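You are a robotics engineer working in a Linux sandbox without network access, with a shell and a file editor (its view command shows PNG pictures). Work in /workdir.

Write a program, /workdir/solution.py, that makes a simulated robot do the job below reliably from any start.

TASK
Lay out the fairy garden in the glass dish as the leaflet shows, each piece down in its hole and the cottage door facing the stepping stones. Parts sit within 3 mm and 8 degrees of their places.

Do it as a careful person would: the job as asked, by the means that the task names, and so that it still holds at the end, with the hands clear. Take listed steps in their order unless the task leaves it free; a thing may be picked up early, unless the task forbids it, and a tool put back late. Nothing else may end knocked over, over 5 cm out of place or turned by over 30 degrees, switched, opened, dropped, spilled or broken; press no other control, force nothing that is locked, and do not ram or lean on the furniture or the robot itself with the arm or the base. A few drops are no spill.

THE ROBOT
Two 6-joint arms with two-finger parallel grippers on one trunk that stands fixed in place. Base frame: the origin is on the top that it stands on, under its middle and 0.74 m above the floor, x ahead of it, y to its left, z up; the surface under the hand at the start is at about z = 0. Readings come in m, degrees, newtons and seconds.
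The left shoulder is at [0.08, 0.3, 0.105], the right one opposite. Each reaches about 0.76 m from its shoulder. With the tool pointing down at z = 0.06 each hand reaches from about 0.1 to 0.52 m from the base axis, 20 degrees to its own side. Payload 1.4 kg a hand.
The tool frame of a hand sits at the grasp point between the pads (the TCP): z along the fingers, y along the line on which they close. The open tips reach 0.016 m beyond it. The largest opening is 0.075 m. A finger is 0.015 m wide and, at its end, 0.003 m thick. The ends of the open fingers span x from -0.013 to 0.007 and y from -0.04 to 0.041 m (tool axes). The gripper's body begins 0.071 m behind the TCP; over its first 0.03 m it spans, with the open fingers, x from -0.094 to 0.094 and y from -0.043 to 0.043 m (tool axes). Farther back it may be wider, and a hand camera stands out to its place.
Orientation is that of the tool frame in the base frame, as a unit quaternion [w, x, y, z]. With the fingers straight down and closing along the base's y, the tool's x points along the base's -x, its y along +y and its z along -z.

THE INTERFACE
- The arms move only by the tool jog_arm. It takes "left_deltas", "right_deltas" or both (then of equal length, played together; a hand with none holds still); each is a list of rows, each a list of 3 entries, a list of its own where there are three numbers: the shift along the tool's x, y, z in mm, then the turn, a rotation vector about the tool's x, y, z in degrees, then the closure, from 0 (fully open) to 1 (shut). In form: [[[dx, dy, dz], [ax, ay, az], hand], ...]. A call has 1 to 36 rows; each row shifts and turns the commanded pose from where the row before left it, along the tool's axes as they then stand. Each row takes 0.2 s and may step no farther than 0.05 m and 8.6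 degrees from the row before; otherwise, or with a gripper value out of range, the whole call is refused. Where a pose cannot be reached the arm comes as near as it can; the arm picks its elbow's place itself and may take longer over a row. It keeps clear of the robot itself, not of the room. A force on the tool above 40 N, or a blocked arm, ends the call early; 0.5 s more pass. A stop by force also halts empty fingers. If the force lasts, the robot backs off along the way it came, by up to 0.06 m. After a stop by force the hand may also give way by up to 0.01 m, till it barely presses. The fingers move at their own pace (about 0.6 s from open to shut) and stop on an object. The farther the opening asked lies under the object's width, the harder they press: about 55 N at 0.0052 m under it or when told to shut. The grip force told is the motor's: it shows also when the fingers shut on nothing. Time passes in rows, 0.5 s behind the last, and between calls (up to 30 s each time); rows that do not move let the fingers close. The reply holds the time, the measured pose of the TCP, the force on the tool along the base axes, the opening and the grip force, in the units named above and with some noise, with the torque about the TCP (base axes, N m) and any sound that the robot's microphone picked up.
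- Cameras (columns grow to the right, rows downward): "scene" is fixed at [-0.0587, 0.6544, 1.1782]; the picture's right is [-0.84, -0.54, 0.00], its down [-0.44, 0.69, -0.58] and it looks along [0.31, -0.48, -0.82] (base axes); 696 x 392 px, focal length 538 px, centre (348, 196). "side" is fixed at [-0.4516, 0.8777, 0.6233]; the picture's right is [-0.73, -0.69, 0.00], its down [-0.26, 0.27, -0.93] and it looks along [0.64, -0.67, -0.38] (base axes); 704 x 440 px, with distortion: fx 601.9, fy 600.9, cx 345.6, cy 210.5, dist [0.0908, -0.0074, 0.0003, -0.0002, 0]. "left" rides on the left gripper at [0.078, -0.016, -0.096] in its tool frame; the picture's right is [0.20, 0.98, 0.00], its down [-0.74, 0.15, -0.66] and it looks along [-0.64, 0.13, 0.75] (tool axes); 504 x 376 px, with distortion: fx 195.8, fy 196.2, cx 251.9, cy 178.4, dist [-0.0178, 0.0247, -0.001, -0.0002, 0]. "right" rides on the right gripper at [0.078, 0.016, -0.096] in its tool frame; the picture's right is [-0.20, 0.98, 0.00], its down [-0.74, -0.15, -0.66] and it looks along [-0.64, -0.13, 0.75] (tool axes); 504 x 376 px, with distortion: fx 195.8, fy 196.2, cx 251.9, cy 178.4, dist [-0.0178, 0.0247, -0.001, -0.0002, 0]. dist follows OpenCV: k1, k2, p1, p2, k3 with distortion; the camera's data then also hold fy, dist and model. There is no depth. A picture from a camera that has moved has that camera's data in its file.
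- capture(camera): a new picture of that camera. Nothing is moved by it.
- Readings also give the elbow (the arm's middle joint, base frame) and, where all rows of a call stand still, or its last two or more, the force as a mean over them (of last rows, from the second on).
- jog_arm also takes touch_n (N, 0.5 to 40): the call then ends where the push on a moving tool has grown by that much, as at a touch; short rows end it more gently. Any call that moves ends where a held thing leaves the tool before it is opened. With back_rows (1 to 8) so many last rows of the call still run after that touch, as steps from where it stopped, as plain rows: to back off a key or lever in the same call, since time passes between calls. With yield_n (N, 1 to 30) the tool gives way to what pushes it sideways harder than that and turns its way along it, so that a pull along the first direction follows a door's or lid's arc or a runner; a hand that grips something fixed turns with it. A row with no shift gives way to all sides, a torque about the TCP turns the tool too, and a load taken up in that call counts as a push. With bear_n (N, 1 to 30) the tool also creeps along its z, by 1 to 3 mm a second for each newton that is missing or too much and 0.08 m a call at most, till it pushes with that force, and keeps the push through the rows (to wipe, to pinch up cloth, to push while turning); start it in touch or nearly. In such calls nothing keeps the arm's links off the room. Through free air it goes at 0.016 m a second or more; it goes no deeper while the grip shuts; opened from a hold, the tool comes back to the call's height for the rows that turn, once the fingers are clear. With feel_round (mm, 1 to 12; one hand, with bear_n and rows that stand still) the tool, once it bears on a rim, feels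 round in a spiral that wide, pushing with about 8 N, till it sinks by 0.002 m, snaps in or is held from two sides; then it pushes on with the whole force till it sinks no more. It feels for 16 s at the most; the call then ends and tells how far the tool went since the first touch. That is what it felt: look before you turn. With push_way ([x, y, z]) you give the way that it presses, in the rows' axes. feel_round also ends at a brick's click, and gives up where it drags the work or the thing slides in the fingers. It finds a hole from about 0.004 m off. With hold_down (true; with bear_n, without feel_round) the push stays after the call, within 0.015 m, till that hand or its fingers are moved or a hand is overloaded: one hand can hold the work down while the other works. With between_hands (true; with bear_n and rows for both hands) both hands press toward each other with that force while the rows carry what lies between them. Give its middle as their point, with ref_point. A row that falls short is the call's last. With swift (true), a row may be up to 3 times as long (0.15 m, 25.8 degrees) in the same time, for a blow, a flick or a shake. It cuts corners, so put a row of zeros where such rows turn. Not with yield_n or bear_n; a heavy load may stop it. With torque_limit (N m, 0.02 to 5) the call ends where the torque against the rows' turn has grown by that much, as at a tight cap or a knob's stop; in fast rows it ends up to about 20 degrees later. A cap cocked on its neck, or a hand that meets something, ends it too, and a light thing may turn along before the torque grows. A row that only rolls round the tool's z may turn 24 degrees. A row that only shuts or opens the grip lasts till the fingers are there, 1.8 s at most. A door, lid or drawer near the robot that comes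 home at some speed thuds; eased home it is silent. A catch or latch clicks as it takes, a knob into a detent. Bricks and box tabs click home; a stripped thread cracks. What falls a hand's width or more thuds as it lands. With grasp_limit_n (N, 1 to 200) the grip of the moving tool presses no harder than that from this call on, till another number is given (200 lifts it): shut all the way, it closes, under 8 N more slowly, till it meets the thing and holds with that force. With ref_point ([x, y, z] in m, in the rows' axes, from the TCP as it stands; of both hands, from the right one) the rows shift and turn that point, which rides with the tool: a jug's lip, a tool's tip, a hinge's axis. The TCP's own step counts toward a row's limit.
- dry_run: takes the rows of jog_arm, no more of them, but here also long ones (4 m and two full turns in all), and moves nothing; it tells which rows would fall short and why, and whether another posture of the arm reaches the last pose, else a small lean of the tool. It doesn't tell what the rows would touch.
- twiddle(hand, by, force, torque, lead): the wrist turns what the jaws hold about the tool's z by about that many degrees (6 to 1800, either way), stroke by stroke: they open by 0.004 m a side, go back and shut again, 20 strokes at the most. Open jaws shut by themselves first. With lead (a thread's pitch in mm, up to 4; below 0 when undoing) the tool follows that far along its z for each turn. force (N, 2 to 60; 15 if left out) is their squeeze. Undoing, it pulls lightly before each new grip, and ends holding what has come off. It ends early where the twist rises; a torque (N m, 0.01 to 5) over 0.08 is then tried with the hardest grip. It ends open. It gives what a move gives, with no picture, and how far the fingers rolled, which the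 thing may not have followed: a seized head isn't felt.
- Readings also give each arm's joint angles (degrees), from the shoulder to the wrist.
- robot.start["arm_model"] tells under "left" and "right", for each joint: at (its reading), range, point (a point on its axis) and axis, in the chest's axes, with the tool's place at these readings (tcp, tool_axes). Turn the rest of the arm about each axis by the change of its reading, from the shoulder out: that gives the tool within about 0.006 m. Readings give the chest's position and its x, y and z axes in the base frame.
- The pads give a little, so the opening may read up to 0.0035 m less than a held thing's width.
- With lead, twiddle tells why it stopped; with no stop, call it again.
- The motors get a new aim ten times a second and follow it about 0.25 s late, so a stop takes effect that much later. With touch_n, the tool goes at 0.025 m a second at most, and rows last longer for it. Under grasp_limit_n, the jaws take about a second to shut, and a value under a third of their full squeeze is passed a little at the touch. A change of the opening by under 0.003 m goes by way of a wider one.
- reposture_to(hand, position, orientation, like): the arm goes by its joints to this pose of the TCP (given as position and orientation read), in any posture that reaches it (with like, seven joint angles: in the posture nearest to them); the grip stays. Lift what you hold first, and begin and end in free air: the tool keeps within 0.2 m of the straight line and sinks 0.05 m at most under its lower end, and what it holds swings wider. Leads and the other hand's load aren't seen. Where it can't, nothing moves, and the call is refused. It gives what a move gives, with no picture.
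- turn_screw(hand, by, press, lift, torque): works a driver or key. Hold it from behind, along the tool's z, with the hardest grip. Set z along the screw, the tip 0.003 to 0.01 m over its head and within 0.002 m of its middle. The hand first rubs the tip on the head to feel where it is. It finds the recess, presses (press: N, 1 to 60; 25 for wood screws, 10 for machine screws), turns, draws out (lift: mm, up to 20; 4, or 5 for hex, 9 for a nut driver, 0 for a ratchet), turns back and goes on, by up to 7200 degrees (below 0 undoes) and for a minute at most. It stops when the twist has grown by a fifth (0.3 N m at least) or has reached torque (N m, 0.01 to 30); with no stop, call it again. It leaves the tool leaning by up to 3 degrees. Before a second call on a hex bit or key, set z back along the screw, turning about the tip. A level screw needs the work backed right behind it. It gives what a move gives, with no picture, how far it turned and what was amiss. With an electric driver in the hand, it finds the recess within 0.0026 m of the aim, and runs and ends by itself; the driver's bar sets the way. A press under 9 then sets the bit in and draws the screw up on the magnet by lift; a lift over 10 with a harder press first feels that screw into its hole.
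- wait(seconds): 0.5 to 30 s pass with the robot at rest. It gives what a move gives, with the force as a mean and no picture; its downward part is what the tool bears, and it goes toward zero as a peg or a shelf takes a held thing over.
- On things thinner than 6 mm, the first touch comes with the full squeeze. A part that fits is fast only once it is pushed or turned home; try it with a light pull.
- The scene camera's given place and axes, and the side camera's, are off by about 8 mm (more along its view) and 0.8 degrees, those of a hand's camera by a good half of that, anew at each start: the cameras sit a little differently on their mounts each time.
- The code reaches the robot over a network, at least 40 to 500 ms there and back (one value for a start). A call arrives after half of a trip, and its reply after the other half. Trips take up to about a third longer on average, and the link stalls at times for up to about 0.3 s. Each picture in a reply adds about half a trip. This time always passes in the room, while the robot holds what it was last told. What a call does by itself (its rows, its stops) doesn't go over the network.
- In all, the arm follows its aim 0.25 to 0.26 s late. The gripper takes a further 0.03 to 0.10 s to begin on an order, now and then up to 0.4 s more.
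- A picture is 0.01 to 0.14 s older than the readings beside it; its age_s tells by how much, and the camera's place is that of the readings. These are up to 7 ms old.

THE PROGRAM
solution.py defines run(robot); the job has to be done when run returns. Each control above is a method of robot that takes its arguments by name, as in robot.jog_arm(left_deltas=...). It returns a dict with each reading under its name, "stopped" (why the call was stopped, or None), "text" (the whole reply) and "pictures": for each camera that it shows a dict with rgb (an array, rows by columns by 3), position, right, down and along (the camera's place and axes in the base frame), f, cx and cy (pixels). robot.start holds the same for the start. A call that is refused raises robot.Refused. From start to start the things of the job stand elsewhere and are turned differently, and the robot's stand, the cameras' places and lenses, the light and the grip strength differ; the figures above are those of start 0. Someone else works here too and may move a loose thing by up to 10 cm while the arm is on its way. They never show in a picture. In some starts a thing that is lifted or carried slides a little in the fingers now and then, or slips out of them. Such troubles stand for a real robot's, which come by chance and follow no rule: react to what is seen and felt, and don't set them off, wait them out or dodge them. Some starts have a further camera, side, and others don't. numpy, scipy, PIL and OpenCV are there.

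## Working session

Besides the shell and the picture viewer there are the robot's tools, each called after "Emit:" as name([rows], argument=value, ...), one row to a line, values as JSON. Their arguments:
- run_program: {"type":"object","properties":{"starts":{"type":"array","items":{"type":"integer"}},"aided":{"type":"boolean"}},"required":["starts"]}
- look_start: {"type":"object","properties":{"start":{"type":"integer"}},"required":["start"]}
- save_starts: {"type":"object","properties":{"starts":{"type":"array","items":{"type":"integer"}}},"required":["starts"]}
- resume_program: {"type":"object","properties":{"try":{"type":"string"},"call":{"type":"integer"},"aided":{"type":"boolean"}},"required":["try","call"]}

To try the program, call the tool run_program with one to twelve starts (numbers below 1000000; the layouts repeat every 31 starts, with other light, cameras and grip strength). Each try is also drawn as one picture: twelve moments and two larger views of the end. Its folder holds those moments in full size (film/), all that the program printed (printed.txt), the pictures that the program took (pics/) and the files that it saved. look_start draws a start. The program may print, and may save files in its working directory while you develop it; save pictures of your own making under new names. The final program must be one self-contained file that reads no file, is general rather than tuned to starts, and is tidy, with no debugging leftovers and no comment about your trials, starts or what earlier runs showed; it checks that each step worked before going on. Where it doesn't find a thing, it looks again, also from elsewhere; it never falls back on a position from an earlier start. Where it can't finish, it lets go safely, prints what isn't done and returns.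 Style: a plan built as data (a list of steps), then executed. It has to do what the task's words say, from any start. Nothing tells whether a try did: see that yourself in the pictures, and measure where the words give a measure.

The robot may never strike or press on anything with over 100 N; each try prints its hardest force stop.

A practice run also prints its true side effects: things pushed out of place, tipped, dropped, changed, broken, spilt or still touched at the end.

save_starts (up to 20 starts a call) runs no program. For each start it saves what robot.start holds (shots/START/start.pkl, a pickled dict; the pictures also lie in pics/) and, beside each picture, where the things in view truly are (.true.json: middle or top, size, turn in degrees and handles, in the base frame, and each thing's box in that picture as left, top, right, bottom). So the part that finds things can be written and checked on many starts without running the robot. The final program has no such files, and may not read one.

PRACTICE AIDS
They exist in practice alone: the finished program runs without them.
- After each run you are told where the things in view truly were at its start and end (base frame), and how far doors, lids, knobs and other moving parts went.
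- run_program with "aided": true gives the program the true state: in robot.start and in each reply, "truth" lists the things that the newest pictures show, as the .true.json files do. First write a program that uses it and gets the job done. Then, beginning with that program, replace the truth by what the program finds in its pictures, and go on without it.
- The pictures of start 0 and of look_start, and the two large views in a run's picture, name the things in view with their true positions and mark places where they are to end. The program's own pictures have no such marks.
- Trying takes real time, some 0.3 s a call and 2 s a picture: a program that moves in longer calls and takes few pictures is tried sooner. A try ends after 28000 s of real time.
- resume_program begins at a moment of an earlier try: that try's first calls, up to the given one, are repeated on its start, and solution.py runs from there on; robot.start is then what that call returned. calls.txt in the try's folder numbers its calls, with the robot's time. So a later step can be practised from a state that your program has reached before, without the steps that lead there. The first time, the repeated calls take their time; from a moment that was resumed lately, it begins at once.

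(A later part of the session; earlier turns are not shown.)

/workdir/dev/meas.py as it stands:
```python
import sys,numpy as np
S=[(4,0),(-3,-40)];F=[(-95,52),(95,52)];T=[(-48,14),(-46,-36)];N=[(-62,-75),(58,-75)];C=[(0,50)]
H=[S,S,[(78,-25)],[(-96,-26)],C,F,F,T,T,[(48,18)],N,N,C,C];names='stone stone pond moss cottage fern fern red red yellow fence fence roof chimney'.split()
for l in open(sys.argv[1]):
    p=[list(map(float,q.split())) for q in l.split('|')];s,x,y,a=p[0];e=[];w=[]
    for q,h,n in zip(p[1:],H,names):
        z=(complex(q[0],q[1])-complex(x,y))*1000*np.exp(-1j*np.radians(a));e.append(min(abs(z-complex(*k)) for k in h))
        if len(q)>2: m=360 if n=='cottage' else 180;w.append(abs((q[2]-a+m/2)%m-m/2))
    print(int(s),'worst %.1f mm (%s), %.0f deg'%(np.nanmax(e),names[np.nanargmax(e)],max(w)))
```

View /workdir/tmp/end2050.png

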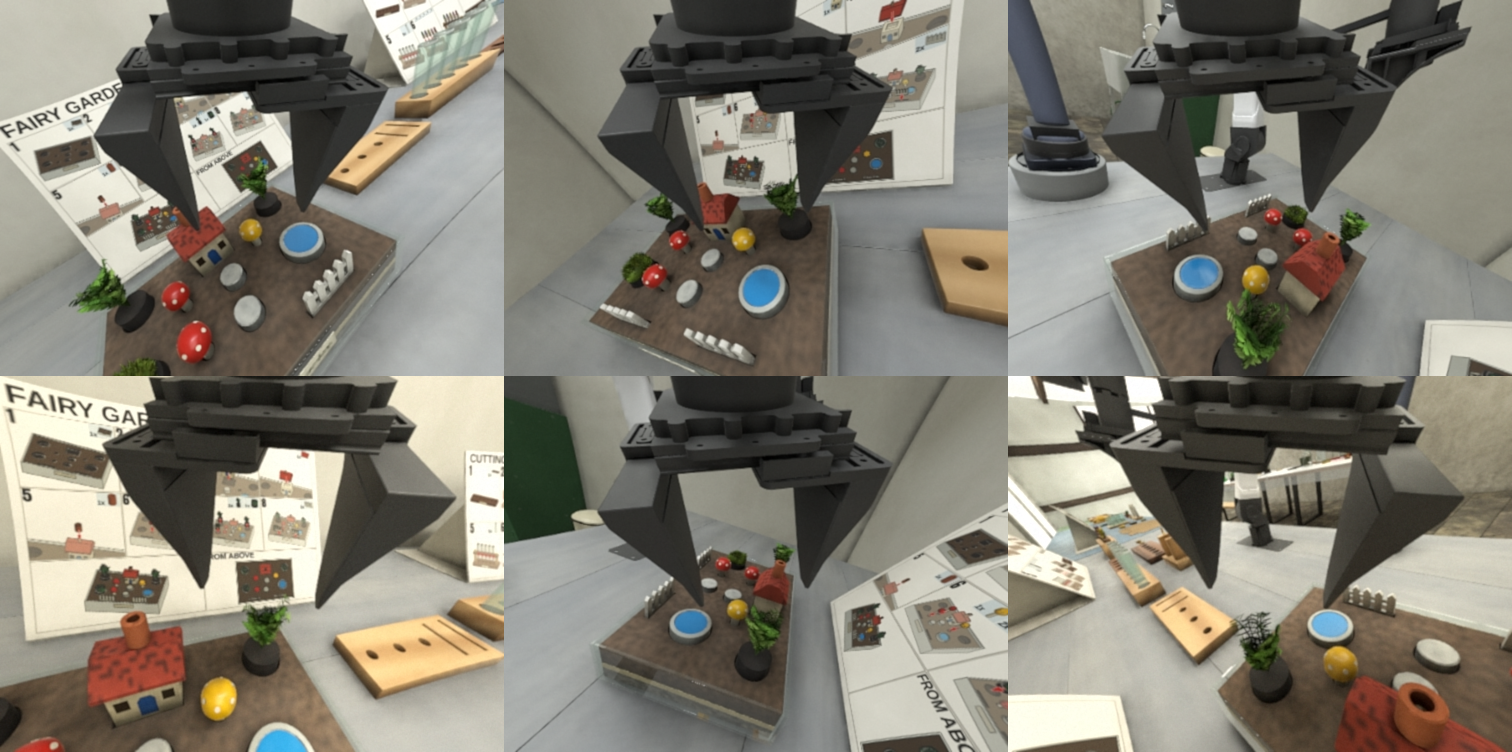

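View /workdir/runs/052_start2047/film.png

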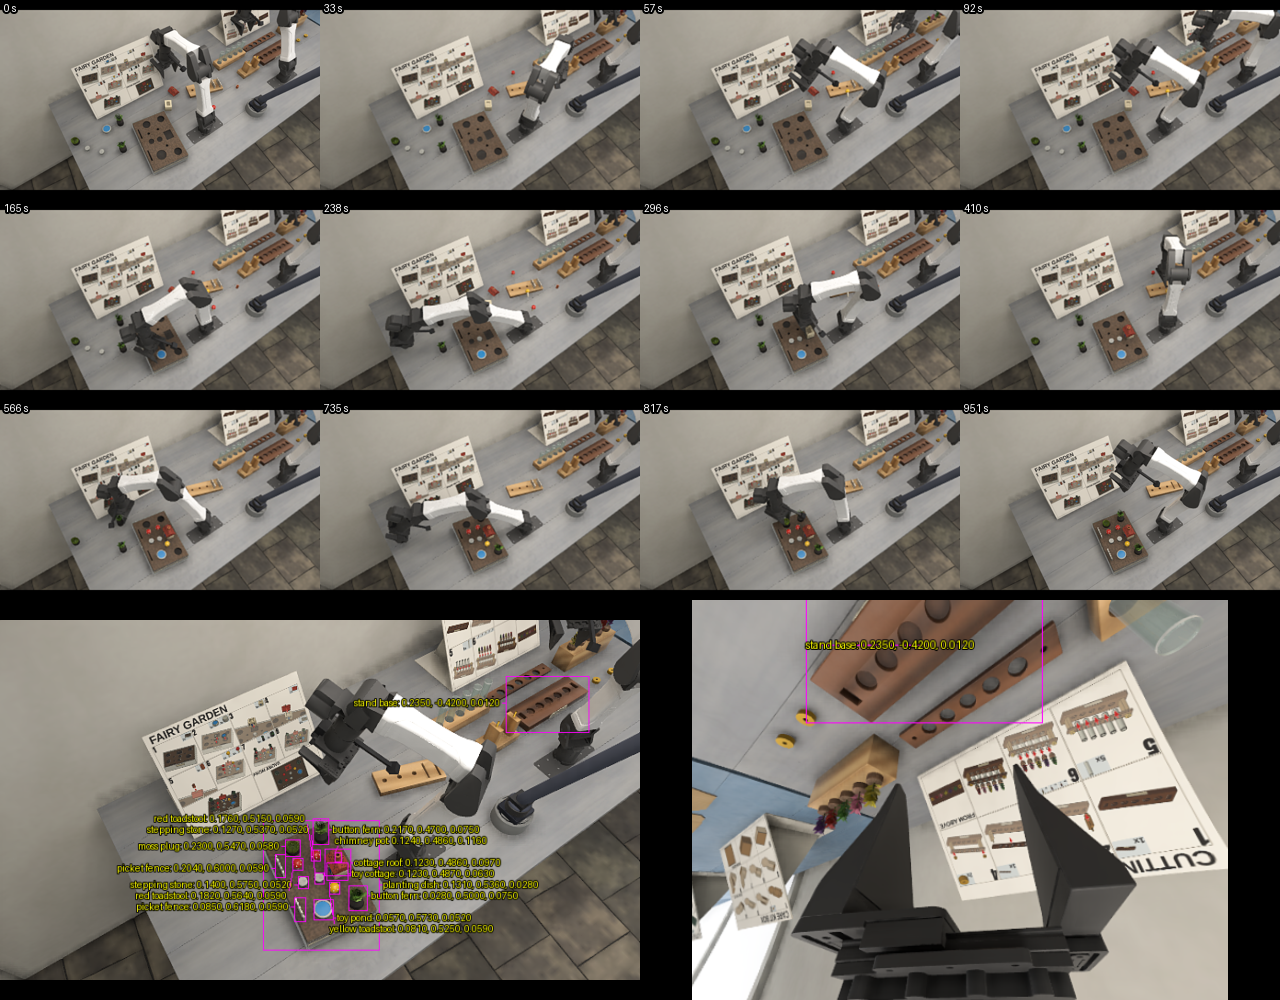

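Emit:
run_program(starts=[2051,2052,2053,2054,2055,2056,2057])

```text
start 2051: the program ran to its end; ended at 1004 s after 601 calls; force stops 0; side effects: none; picture: runs/053_start2051/film.png
truly, at the start (base frame, m): planting dish middle [0.255, 0.1, 0.028], turned -90.0 degrees; stepping stone middle [0.148, 0.336, 0.008], turned -147.0 degrees; stepping stone middle [0.255, 0.44, 0.008], turned -58.0 degrees; toy pond middle [0.406, 0.207, 0.008], turned 178.0 degrees; moss plug middle [0.156, 0.453, 0.018], turned 169.0 degrees; toy cottage middle [0.115, 0.158, 0.021], turned 71.0 degrees; button fern middle [0.396, 0.112, 0.041], turned -63.0 degrees; button fern middle [0.347, 0.406, 0.041], turned -38.0 degrees; red toadstool middle [0.172, -0.124, 0.023], turned -51.0 degrees; red toadstool middle [0.186, -0.227, 0.023], turned 180.0 degrees; yellow toadstool middle [0.408, 0.04, 0.023], turned 110.0 degrees; picket fence middle [0.282, -0.227, 0.03], turned -30.0 degrees; picket fence middle [0.264, -0.257, 0.03], turned -30.0 degrees; cottage roof middle [0.033, -0.12, 0.021], turned -130.0 degrees; chimney pot middle [0.108, -0.37, 0.01], turned 49.0 degrees; glass tube middle [0.345, -0.397, 0.066], turned -90.0 degrees
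truly, at the end (base frame, m): planting dish middle [0.255, 0.1, 0.028], turned -90.0 degrees; stepping stone middle [0.255, 0.096, 0.052], turned -178.0 degrees; stepping stone middle [0.215, 0.103, 0.052], turned -157.0 degrees; toy pond middle [0.23, 0.021, 0.052], turned 30.0 degrees; moss plug middle [0.23, 0.196, 0.058], turned 156.0 degrees; toy cottage middle [0.305, 0.099, 0.063], turned -90.0 degrees; button fern middle [0.306, 0.004, 0.075], turned -5.0 degrees; button fern middle [0.307, 0.194, 0.075], turned -76.0 degrees; red toadstool middle [0.269, 0.147, 0.059], turned 3.0 degrees; red toadstool middle [0.219, 0.146, 0.059], turned -72.0 degrees; yellow toadstool middle [0.274, 0.052, 0.059], turned 90.0 degrees; picket fence middle [0.18, 0.162, 0.059], turned 90.0 degrees; picket fence middle [0.18, 0.042, 0.059], turned -90.0 degrees; cottage roof middle [0.305, 0.099, 0.097], turned -90.0 degrees; chimney pot middle [0.305, 0.099, 0.116], turned 46.0 degrees; glass tube middle [0.345, -0.397, 0.066], turned -90.0 degrees

start 2052: the program ran to its end; ended at 738 s after 551 calls; force stops 0; side effects: none; picture: runs/053_start2052/film.png
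truly, at the start (base frame, m): planting dish middle [0.305, 0.1, 0.028], turned -90.0 degrees; stepping stone middle [0.365, 0.288, 0.008], turned -4.0 degrees; stepping stone middle [0.431, 0.374, 0.008], turned 52.0 degrees; toy pond middle [0.269, 0.371, 0.008], turned 161.0 degrees; moss plug middle [0.174, 0.385, 0.018], turned -38.0 degrees; toy cottage middle [0.155, 0.061, 0.021], turned 16.0 degrees; button fern middle [0.513, 0.413, 0.041], turned 31.0 degrees; button fern middle [0.316, 0.48, 0.041], turned -142.0 degrees; red toadstool middle [0.271, -0.297, 0.023], turned 5.0 degrees; red toadstool middle [0.111, -0.177, 0.023], turned 41.0 degrees; yellow toadstool middle [0.32, -0.381, 0.023], turned -164.0 degrees; picket fence middle [0.401, -0.249, 0.03], turned 1.0 degrees; picket fence middle [0.401, -0.284, 0.03], turned 1.0 degrees; cottage roof middle [0.213, -0.322, 0.021], turned -101.0 degrees; chimney pot middle [0.443, 0.005, 0.01], turned -143.0 degrees; glass tube middle [0.395, -0.397, 0.066], turned -90.0 degrees
truly, at the end (base frame, m): planting dish middle [0.305, 0.1, 0.028], turned -90.0 degrees; stepping stone middle [0.304, 0.096, 0.052], turned -101.0 degrees; stepping stone middle [0.265, 0.104, 0.052], turned 131.0 degrees; toy pond middle [0.279, 0.021, 0.052], turned 102.0 degrees; moss plug middle [0.278, 0.195, 0.058], turned -41.0 degrees; toy cottage middle [0.355, 0.1, 0.063], turned -91.0 degrees; button fern middle [0.357, 0.004, 0.075], turned -24.0 degrees; button fern middle [0.356, 0.195, 0.075], turned 178.0 degrees; red toadstool middle [0.269, 0.146, 0.059], turned 176.0 degrees; red toadstool middle [0.319, 0.148, 0.059], turned 106.0 degrees; yellow toadstool middle [0.323, 0.052, 0.059], turned 19.0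 degrees; picket fence middle [0.231, 0.162, 0.059], turned 90.0 degrees; picket fence middle [0.23, 0.042, 0.059], turned 90.0 degrees; cottage roof middle [0.355, 0.101, 0.097], turned 89.0 degrees; chimney pot middle [0.355, 0.101, 0.116], turned 165.0 degrees; oak upright middle [0.265, -0.485, 0.064], turned -90.0 degrees

start 2053: the program ran to its end; ended at 885 s after 568 calls; force stops 0; side effects: none; picture: runs/053_start2053/film.png
truly, at the start (base frame, m): planting dish middle [0.256, -0.056, 0.028], turned 153.0 degrees; stepping stone middle [0.258, 0.124, 0.008], turned 174.0 degrees; stepping stone middle [0.434, 0.124, 0.008], turned 10.0 degrees; toy pond middle [0.275, 0.187, 0.008], turned 5.0 degrees; moss plug middle [0.215, 0.28, 0.018], turned -8.0 degrees; toy cottage middle [0.182, -0.338, 0.021], turned -146.0 degrees; button fern middle [0.535, 0.259, 0.041], turned 171.0 degrees; button fern middle [0.371, 0.135, 0.041], turned -142.0 degrees; red toadstool middle [0.458, -0.203, 0.023], turned 71.0 degrees; red toadstool middle [0.486, -0.296, 0.023], turned -86.0 degrees; yellow toadstool middle [0.287, -0.509, 0.023], turned 85.0 degrees; picket fence middle [0.378, -0.374, 0.03], turned 5.0 degrees; picket fence middle [0.381, -0.409, 0.03], turned 5.0 degrees; cottage roof middle [0.53, -0.373, 0.021], turned 100.0 degrees; chimney pot middle [0.2, -0.229, 0.01], turned 64.0 degrees; ornament holder middle [0.373, -0.324, 0.01], turned -85.0 degrees
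truly, at the end (base frame, m): planting dish middle [0.256, -0.056, 0.028], turned 153.0 degrees; stepping stone middle [0.252, -0.054, 0.052], turned -25.0 degrees; stepping stone middle [0.277, -0.022, 0.052], turned -43.0 degrees; toy pond middle [0.198, 0.001, 0.052], turned 41.0 degrees; moss plug middle [0.354, -0.075, 0.058], turned -86.0 degrees; toy cottage middle [0.233, -0.1, 0.063], turned 153.0 degrees; button fern middle [0.148, -0.06, 0.075], turned 51.0 degrees; button fern middle [0.319, -0.144, 0.075], turned 139.0 degrees; red toadstool middle [0.314, -0.044, 0.059], turned 85.0 degrees; red toadstool middle [0.293, -0.09, 0.059], turned 11.0 degrees; yellow toadstool middle [0.206, -0.051, 0.059], turned 158.0 degrees; picket fence middle [0.238, 0.038, 0.059], turned -27.0 degrees; picket fence middle [0.346, -0.016, 0.059], turned 153.0 degrees; cottage roof middle [0.233, -0.101, 0.097], turned 153.0 degrees; chimney pot middle [0.233, -0.101, 0.116], turned 122.0 degrees; glass tube middle [0.395, -0.547, 0.066], turned -90.0 degrees
Looking for the red toadstool.

start 2054: the program ran to its end; ended at 682 s after 511 calls; force stops 0; side effects: none; picture: runs/053_start2054/film.png
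truly, at the start (base frame, m): planting dish middle [0.258, -0.038, 0.028], turned -9.0 degrees; stepping stone middle [0.438, 0.232, 0.008], turned -12.0 degrees; stepping stone middle [0.281, 0.187, 0.008], turned 96.0 degrees; toy pond middle [0.299, 0.123, 0.008], turned 132.0 degrees; moss plug middle [0.055, 0.134, 0.018], turned -162.0 degrees; toy cottage middle [0.23, -0.355, 0.021], turned 91.0 degrees; button fern middle [0.395, 0.153, 0.041], turned 79.0 degrees; button fern middle [0.172, 0.268, 0.041], turned 97.0 degrees; red toadstool middle [0.485, -0.476, 0.023], turned 179.0 degrees; red toadstool middle [0.197, -0.233, 0.023], turned -90.0 degrees; yellow toadstool middle [0.521, -0.369, 0.023], turned -115.0 degrees; picket fence middle [0.386, -0.395, 0.03], turned -1.0 degrees; picket fence middle [0.385, -0.43, 0.03], turned -1.0 degrees; cottage roof middle [0.296, -0.519, 0.021], turned -88.0 degrees; chimney pot middle [0.303, -0.209, 0.01], turned -131.0 degrees; ornament holder middle [0.386, -0.345, 0.01], turned -91.0 degrees
truly, at the end (base frame, m): planting dish middle [0.258, -0.038, 0.028], turned -9.0 degrees; stepping stone middle [0.261, -0.039, 0.052], turned -139.0 degrees; stepping stone middle [0.248, -0.078, 0.052], turned 32.0 degrees; toy pond middle [0.331, -0.075, 0.052], turned 61.0 degrees; moss plug middle [0.159, -0.05, 0.058], turned 78.0 degrees; toy cottage middle [0.265, 0.011, 0.063], turned -9.0 degrees; button fern middle [0.36, -0.003, 0.075], turned -151.0 degrees; button fern middle [0.172, 0.027, 0.075], turned -65.0 degrees; red toadstool middle [0.207, -0.067, 0.059], turned -1.0 degrees; red toadstool middle [0.213, -0.017, 0.059], turned 55.0 degrees; yellow toadstool middle [0.308, -0.028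, 0.059], turned -49.0 degrees; picket fence middle [0.185, -0.103, 0.059], turned 171.0 degrees; picket fence middle [0.303, -0.122, 0.059], turned 171.0 degrees; cottage roof middle [0.266, 0.011, 0.097], turned -9.0 degrees; chimney pot middle [0.266, 0.012, 0.116], turned -87.0 degrees; ornament holder middle [0.386, -0.345, 0.01], turned -91.0 degrees

start 2055: the program ran to its end; ended at 842 s after 559 calls; force stops 0; side effects: none; picture: runs/053_start2055/film.png
truly, at the start (base frame, m): planting dish middle [0.261, -0.081, 0.028], turned 89.0 degrees; stepping stone middle [0.151, 0.162, 0.008], turned -155.0 degrees; stepping stone middle [0.239, 0.136, 0.008], turned 160.0 degrees; toy pond middle [0.139, 0.224, 0.008], turned -33.0 degrees; moss plug middle [0.421, 0.065, 0.018], turned 87.0 degrees; toy cottage middle [0.101, -0.469, 0.021], turned 44.0 degrees; button fern middle [0.403, 0.162, 0.041], turned 38.0 degrees; button fern middle [0.265, 0.292, 0.041], turned 80.0 degrees; red toadstool middle [0.195, -0.371, 0.023], turned -82.0 degrees; red toadstool middle [0.317, -0.281, 0.023], turned -48.0 degrees; yellow toadstool middle [0.201, -0.525, 0.023], turned 85.0 degrees; picket fence middle [0.392, -0.41, 0.03], turned 12.0 degrees; picket fence middle [0.399, -0.444, 0.03], turned 12.0 degrees; cottage roof middle [0.251, -0.451, 0.021], turned -132.0 degrees; chimney pot middle [0.219, -0.257, 0.01], turned -90.0 degrees; ornament holder middle [0.381, -0.361, 0.01], turned -78.0 degrees
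truly, at the end (base frame, m): planting dish middle [0.261, -0.081, 0.028], turned 89.0 degrees; stepping stone middle [0.261, -0.078, 0.052], turned -92.0 degrees; stepping stone middle [0.301, -0.085, 0.052], turned 8.0 degrees; toy pond middle [0.288, -0.005, 0.052], turned -88.0 degrees; moss plug middle [0.285, -0.178, 0.058], turned 107.0 degrees; toy cottage middle [0.211, -0.08, 0.063], turned 89.0 degrees; button fern middle [0.206, -0.176, 0.075], turned 167.0 degrees; button fern middle [0.211, 0.014, 0.075], turned 114.0 degrees; red toadstool middle [0.246, -0.128, 0.059], turned -81.0 degrees; red toadstool middle [0.295, -0.128, 0.059], turned -15.0 degrees; yellow toadstool middle [0.244, -0.033, 0.059], turned -160.0 degrees; picket fence middle [0.337, -0.026, 0.059], turned 89.0 degrees; picket fence middle [0.334, -0.145, 0.059], turned 89.0 degrees; cottage roof middle [0.21, -0.08, 0.097], turned -91.0 degrees; chimney pot middle [0.21, -0.08, 0.116], turned 49.0 degrees; ornament holder middle [0.381, -0.361, 0.01], turned -78.0 degrees
Looking for the fern.

start 2056: the program ran to its end; ended at 851 s after 555 calls; force stops 0; side effects: none; picture: runs/053_start2056/film.png
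truly, at the start (base frame, m): planting dish middle [0.307, 0.005, 0.028], turned -174.0 degrees; stepping stone middle [0.377, 0.148, 0.008], turned 111.0 degrees; stepping stone middle [0.15, 0.199, 0.008], turned -123.0 degrees; toy pond middle [0.216, 0.203, 0.008], turned 138.0 degrees; moss plug middle [0.39, 0.204, 0.018], turned 160.0 degrees; toy cottage middle [0.54, -0.423, 0.021], turned -11.0 degrees; button fern middle [0.264, 0.342, 0.041], turned 180.0 degrees; button fern middle [0.344, 0.276, 0.041], turned -161.0 degrees; red toadstool middle [0.195, -0.132, 0.023], turned -97.0 degrees; red toadstool middle [0.214, -0.349, 0.023], turned -68.0 degrees; yellow toadstool middle [0.193, -0.424, 0.023], turned -45.0 degrees; picket fence middle [0.315, -0.284, 0.03], turned -28.0 degrees; picket fence middle [0.299, -0.315, 0.03], turned -28.0 degrees; cottage roof middle [0.114, -0.136, 0.021], turned 112.0 degrees; chimney pot middle [0.222, -0.173, 0.01], turned 146.0 degrees; ornament holder middle [0.339, -0.24, 0.01], turned -118.0 degrees
truly, at the end (base frame, m): planting dish middle [0.307, 0.005, 0.028], turned -174.0 degrees; stepping stone middle [0.302, 0.004, 0.052], turned -21.0 degrees; stepping stone middle [0.305, 0.044, 0.052], turned 157.0 degrees; toy pond middle [0.227, 0.021, 0.052], turned 107.0 degrees; moss plug middle [0.398, 0.041, 0.058], turned 165.0 degrees; toy cottage middle [0.313, -0.045, 0.063], turned -174.0 degrees; button fern middle [0.406, -0.036, 0.075], turned 120.0 degrees; button fern middle [0.217, -0.058, 0.075], turned 61.0 degrees; red toadstool middle [0.349, 0.045, 0.059], turned 133.0 degrees; red toadstool middle [0.356, -0.005, 0.059], turned 24.0 degrees; yellow toadstool middle [0.261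, -0.019, 0.059], turned 139.0 degrees; picket fence middle [0.36, 0.085, 0.059], turned 6.0 degrees; picket fence middle [0.24, 0.072, 0.059], turned -174.0 degrees; cottage roof middle [0.313, -0.045, 0.097], turned -173.0 degrees; chimney pot middle [0.312, -0.045, 0.116], turned -116.0 degrees; glass tube middle [0.395, -0.497, 0.066], turned -90.0 degrees

start 2057: the program ran to its end; ended at 984 s after 586 calls; force stops 0; side effects: none; picture: runs/053_start2057/film.png
truly, at the start (base frame, m): planting dish middle [0.315, 0.145, 0.028], turned -85.0 degrees; stepping stone middle [0.447, 0.212, 0.008], turned 92.0 degrees; stepping stone middle [0.238, 0.344, 0.008], turned 50.0 degrees; toy pond middle [0.246, 0.425, 0.008], turned 57.0 degrees; moss plug middle [0.305, 0.332, 0.018], turned 39.0 degrees; toy cottage middle [0.201, -0.234, 0.021], turned 86.0 degrees; button fern middle [0.137, 0.469, 0.041], turned -91.0 degrees; button fern middle [0.323, 0.423, 0.041], turned 117.0 degrees; red toadstool middle [0.136, -0.006, 0.023], turned 90.0 degrees; red toadstool middle [0.181, -0.105, 0.023], turned 173.0 degrees; yellow toadstool middle [0.571, -0.173, 0.023], turned -90.0 degrees; picket fence middle [0.356, -0.234, 0.03], turned -5.0 degrees; picket fence middle [0.353, -0.269, 0.03], turned -5.0 degrees; cottage roof middle [0.161, 0.156, 0.021], turned -85.0 degrees; chimney pot middle [0.434, -0.037, 0.01], turned -97.0 degrees; ornament holder middle [0.36, -0.185, 0.01], turned -95.0 degrees
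truly, at the end (base frame, m): planting dish middle [0.315, 0.145, 0.028], turned -85.0 degrees; stepping stone middle [0.316, 0.14, 0.052], turned 59.0 degrees; stepping stone middle [0.274, 0.145, 0.052], turned -77.0 degrees; toy pond middle [0.297, 0.065, 0.052], turned 9.0 degrees; moss plug middle [0.281, 0.238, 0.058], turned 83.0 degrees; toy cottage middle [0.365, 0.149, 0.063], turned -86.0 degrees; button fern middle [0.359, 0.244, 0.075], turned -166.0 degrees; button fern middle [0.376, 0.055, 0.075], turned 8.0 degrees; red toadstool middle [0.326, 0.194, 0.059], turned -93.0 degrees; red toadstool middle [0.276, 0.188, 0.059], turned -153.0 degrees; yellow toadstool middle [0.337, 0.098, 0.059], turned -59.0 degrees; picket fence middle [0.236, 0.201, 0.059], turned 95.0 degrees; picket fence middle [0.246, 0.081, 0.059], turned 95.0 degrees; cottage roof middle [0.365, 0.149, 0.097], turned 94.0 degrees; chimney pot middle [0.365, 0.149, 0.116], turned -78.0 degrees; oak upright middle [0.265, -0.435, 0.064], turned -90.0 degrees
```

```bash
cd /workdir; cat > tmp/end053.txt <<'E'
2051 .255 .1 -90|.255 .096|.215 .103|.23 .021|.23 .196|.305 .099 -90|.306 .004|.307 .194|.269 .147|.219 .146|.274 .052|.18 .162 90|.18 .042 -90|.305 .099 -90|.305 .099
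2052 .305 .1 -90|.304 .096|.265 .104|.279 .021|.278 .195|.355 .1 -91|.357 .004|.356 .195|.269 .146|.319 .148|.323 .052|.231 .162 90|.23 .042 90|.355 .101 89|.355 .101
2053 .256 -.056 153|.252 -.054|.277 -.022|.198 .001|.354 -.075|.233 -.1 153|.148 -.06|.319 -.144|.314 -.044|.293 -.09|.206 -.051|.238 .038 -27|.346 -.016 153|.233 -.101 153|.233 -.101
2054 .258 -.038 -9|.261 -.039|.248 -.078|.331 -.075|.159 -.05|.265 .011 -9|.36 -.003|.172 .027|.207 -.067|.213 -.017|.308 -.028|.185 -.103 171|.303 -.122 171|.266 .011 -9|.266 .012
2055 .261 -.081 89|.261 -.078|.301 -.085|.288 -.005|.285 -.178|.211 -.08 89|.206 -.176|.211 .014|.246 -.128|.295 -.128|.244 -.033|.337 -.026 89|.334 -.145 89|.21 -.08 -91|.21 -.08
2056 .307 .005 -174|.302 .004|.305 .044|.227 .021|.398 .041|.313 -.045 -174|.406 -.036|.217 -.058|.349 .045|.356 -.005|.261 -.019|.36 .085 6|.24 .072 -174|.313 -.045 -173|.312 -.045
2057 .315 .145 -85|.316 .14|.274 .145|.297 .065|.281 .238|.365 .149 -86|.359 .244|.376 .055|.326 .194|.276 .188|.337 .098|.236 .201 95|.246 .081 95|.365 .149 94|.365 .149
E
python dev/meas.py tmp/end053.txt; for f in runs/05[123]_*/printed.txt; do [ -s $f ] && echo "$(basename $(dirname $f)): $(tr '\n' ' ' < $f)"; done; md5sum solution.py runs/05[123]_*/solution.py | cut -c1-32 | sort | uniq -c; grep -n -i "DEV\b\|truth\|open(\|log(\|pickle\|trial\|start [0-9]" solution.py; head -24 solution.py; tail -18 solution.py; grep -n "slip" solution.py
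```

```text
2051 worst 1.4 mm (fern), 0 deg
2052 worst 1.4 mm (pond), 1 deg
2053 worst 2.4 mm (fern), 0 deg
2054 worst 1.5 mm (fern), 0 deg
2055 worst 1.7 mm (fence), 0 deg
2056 worst 2.1 mm (fence), 1 deg
2057 worst 1.4 mm (fence), 1 deg
051_start2032: Looking for the moss. 
051_start2033: Setback: the fern stands otherwise than it seemed. 
052_start2040: Setback: the cottage is not where it was. Looking for the cottage. Setback: the left hand stopped short (out of reach). 
052_start2041: Setback: the cottage is not where it was. Looking for the cottage. 
052_start2042: Setback: the roof is not where it was. Looking for the roof. 
052_start2043: Setback: the chimney is not where it was. Looking for the chimney. 
052_start2045: Setback: the cottage stands otherwise than it seemed. 
052_start2047: Setback: the moss can't be set down the way it is held. Setback: the moss can't be set down the way it is held. 
052_start2050: Setback: the pond is not where it was. Looking for the pond. 
053_start2053: Looking for the red toadstool. 
053_start2055: Looking for the fern. 
     32 1f73fd1aa68dac5bb2801dfe6ddc38ed
"""Lay out the fairy garden in the glass dish, step by step as the leaflet shows.

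The hand cameras find every thing by matching a solid model of it. One Kalman filter holds
the places of the things together with the errors of the arms and cameras, so each picture
also calibrates the robot. PLAN, at the end of the file, lists the steps.
"""
import itertools
from collections import namedtuple
from functools import cached_property, lru_cache

import cv2
import numpy as np
from scipy.linalg import block_diag
from scipy.spatial import ConvexHull
from scipy.spatial.transform import Rotation

MM = 0.001
DEG = np.pi / 180
X, Y, Z = range(3)
UP = np.array([0.0, 0.0, 1.0])


# ----------------------------------------------------------------------------- geometry
# Poses are 4x4 matrices; most helpers also take stacks of them. A small change of a pose
    Step("fence", "left fence"),
    Step("fence", "right fence"),
]


def run(robot):
    gardener = Gardener(robot, PLAN)
    persist(gardener.survey)
    for _ in range(3):
        for step in gardener.steps():
            gardener.place(step)
        persist(gardener.inspect)
        if all(map(gardener.done, PLAN)) or gardener.out_of_time:
            break
    persist(gardener.withdraw)
    for step in PLAN:
        if not gardener.done(step):
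            print(f"Not done: the {step.piece} is not in its place ({step.seat}).")
1462:                raise Setback(f"the {load.name} slipped out of the fingers")
2078:            # Whether let go or slipped out, a piece that left the hand over its goal is first sought there.
```

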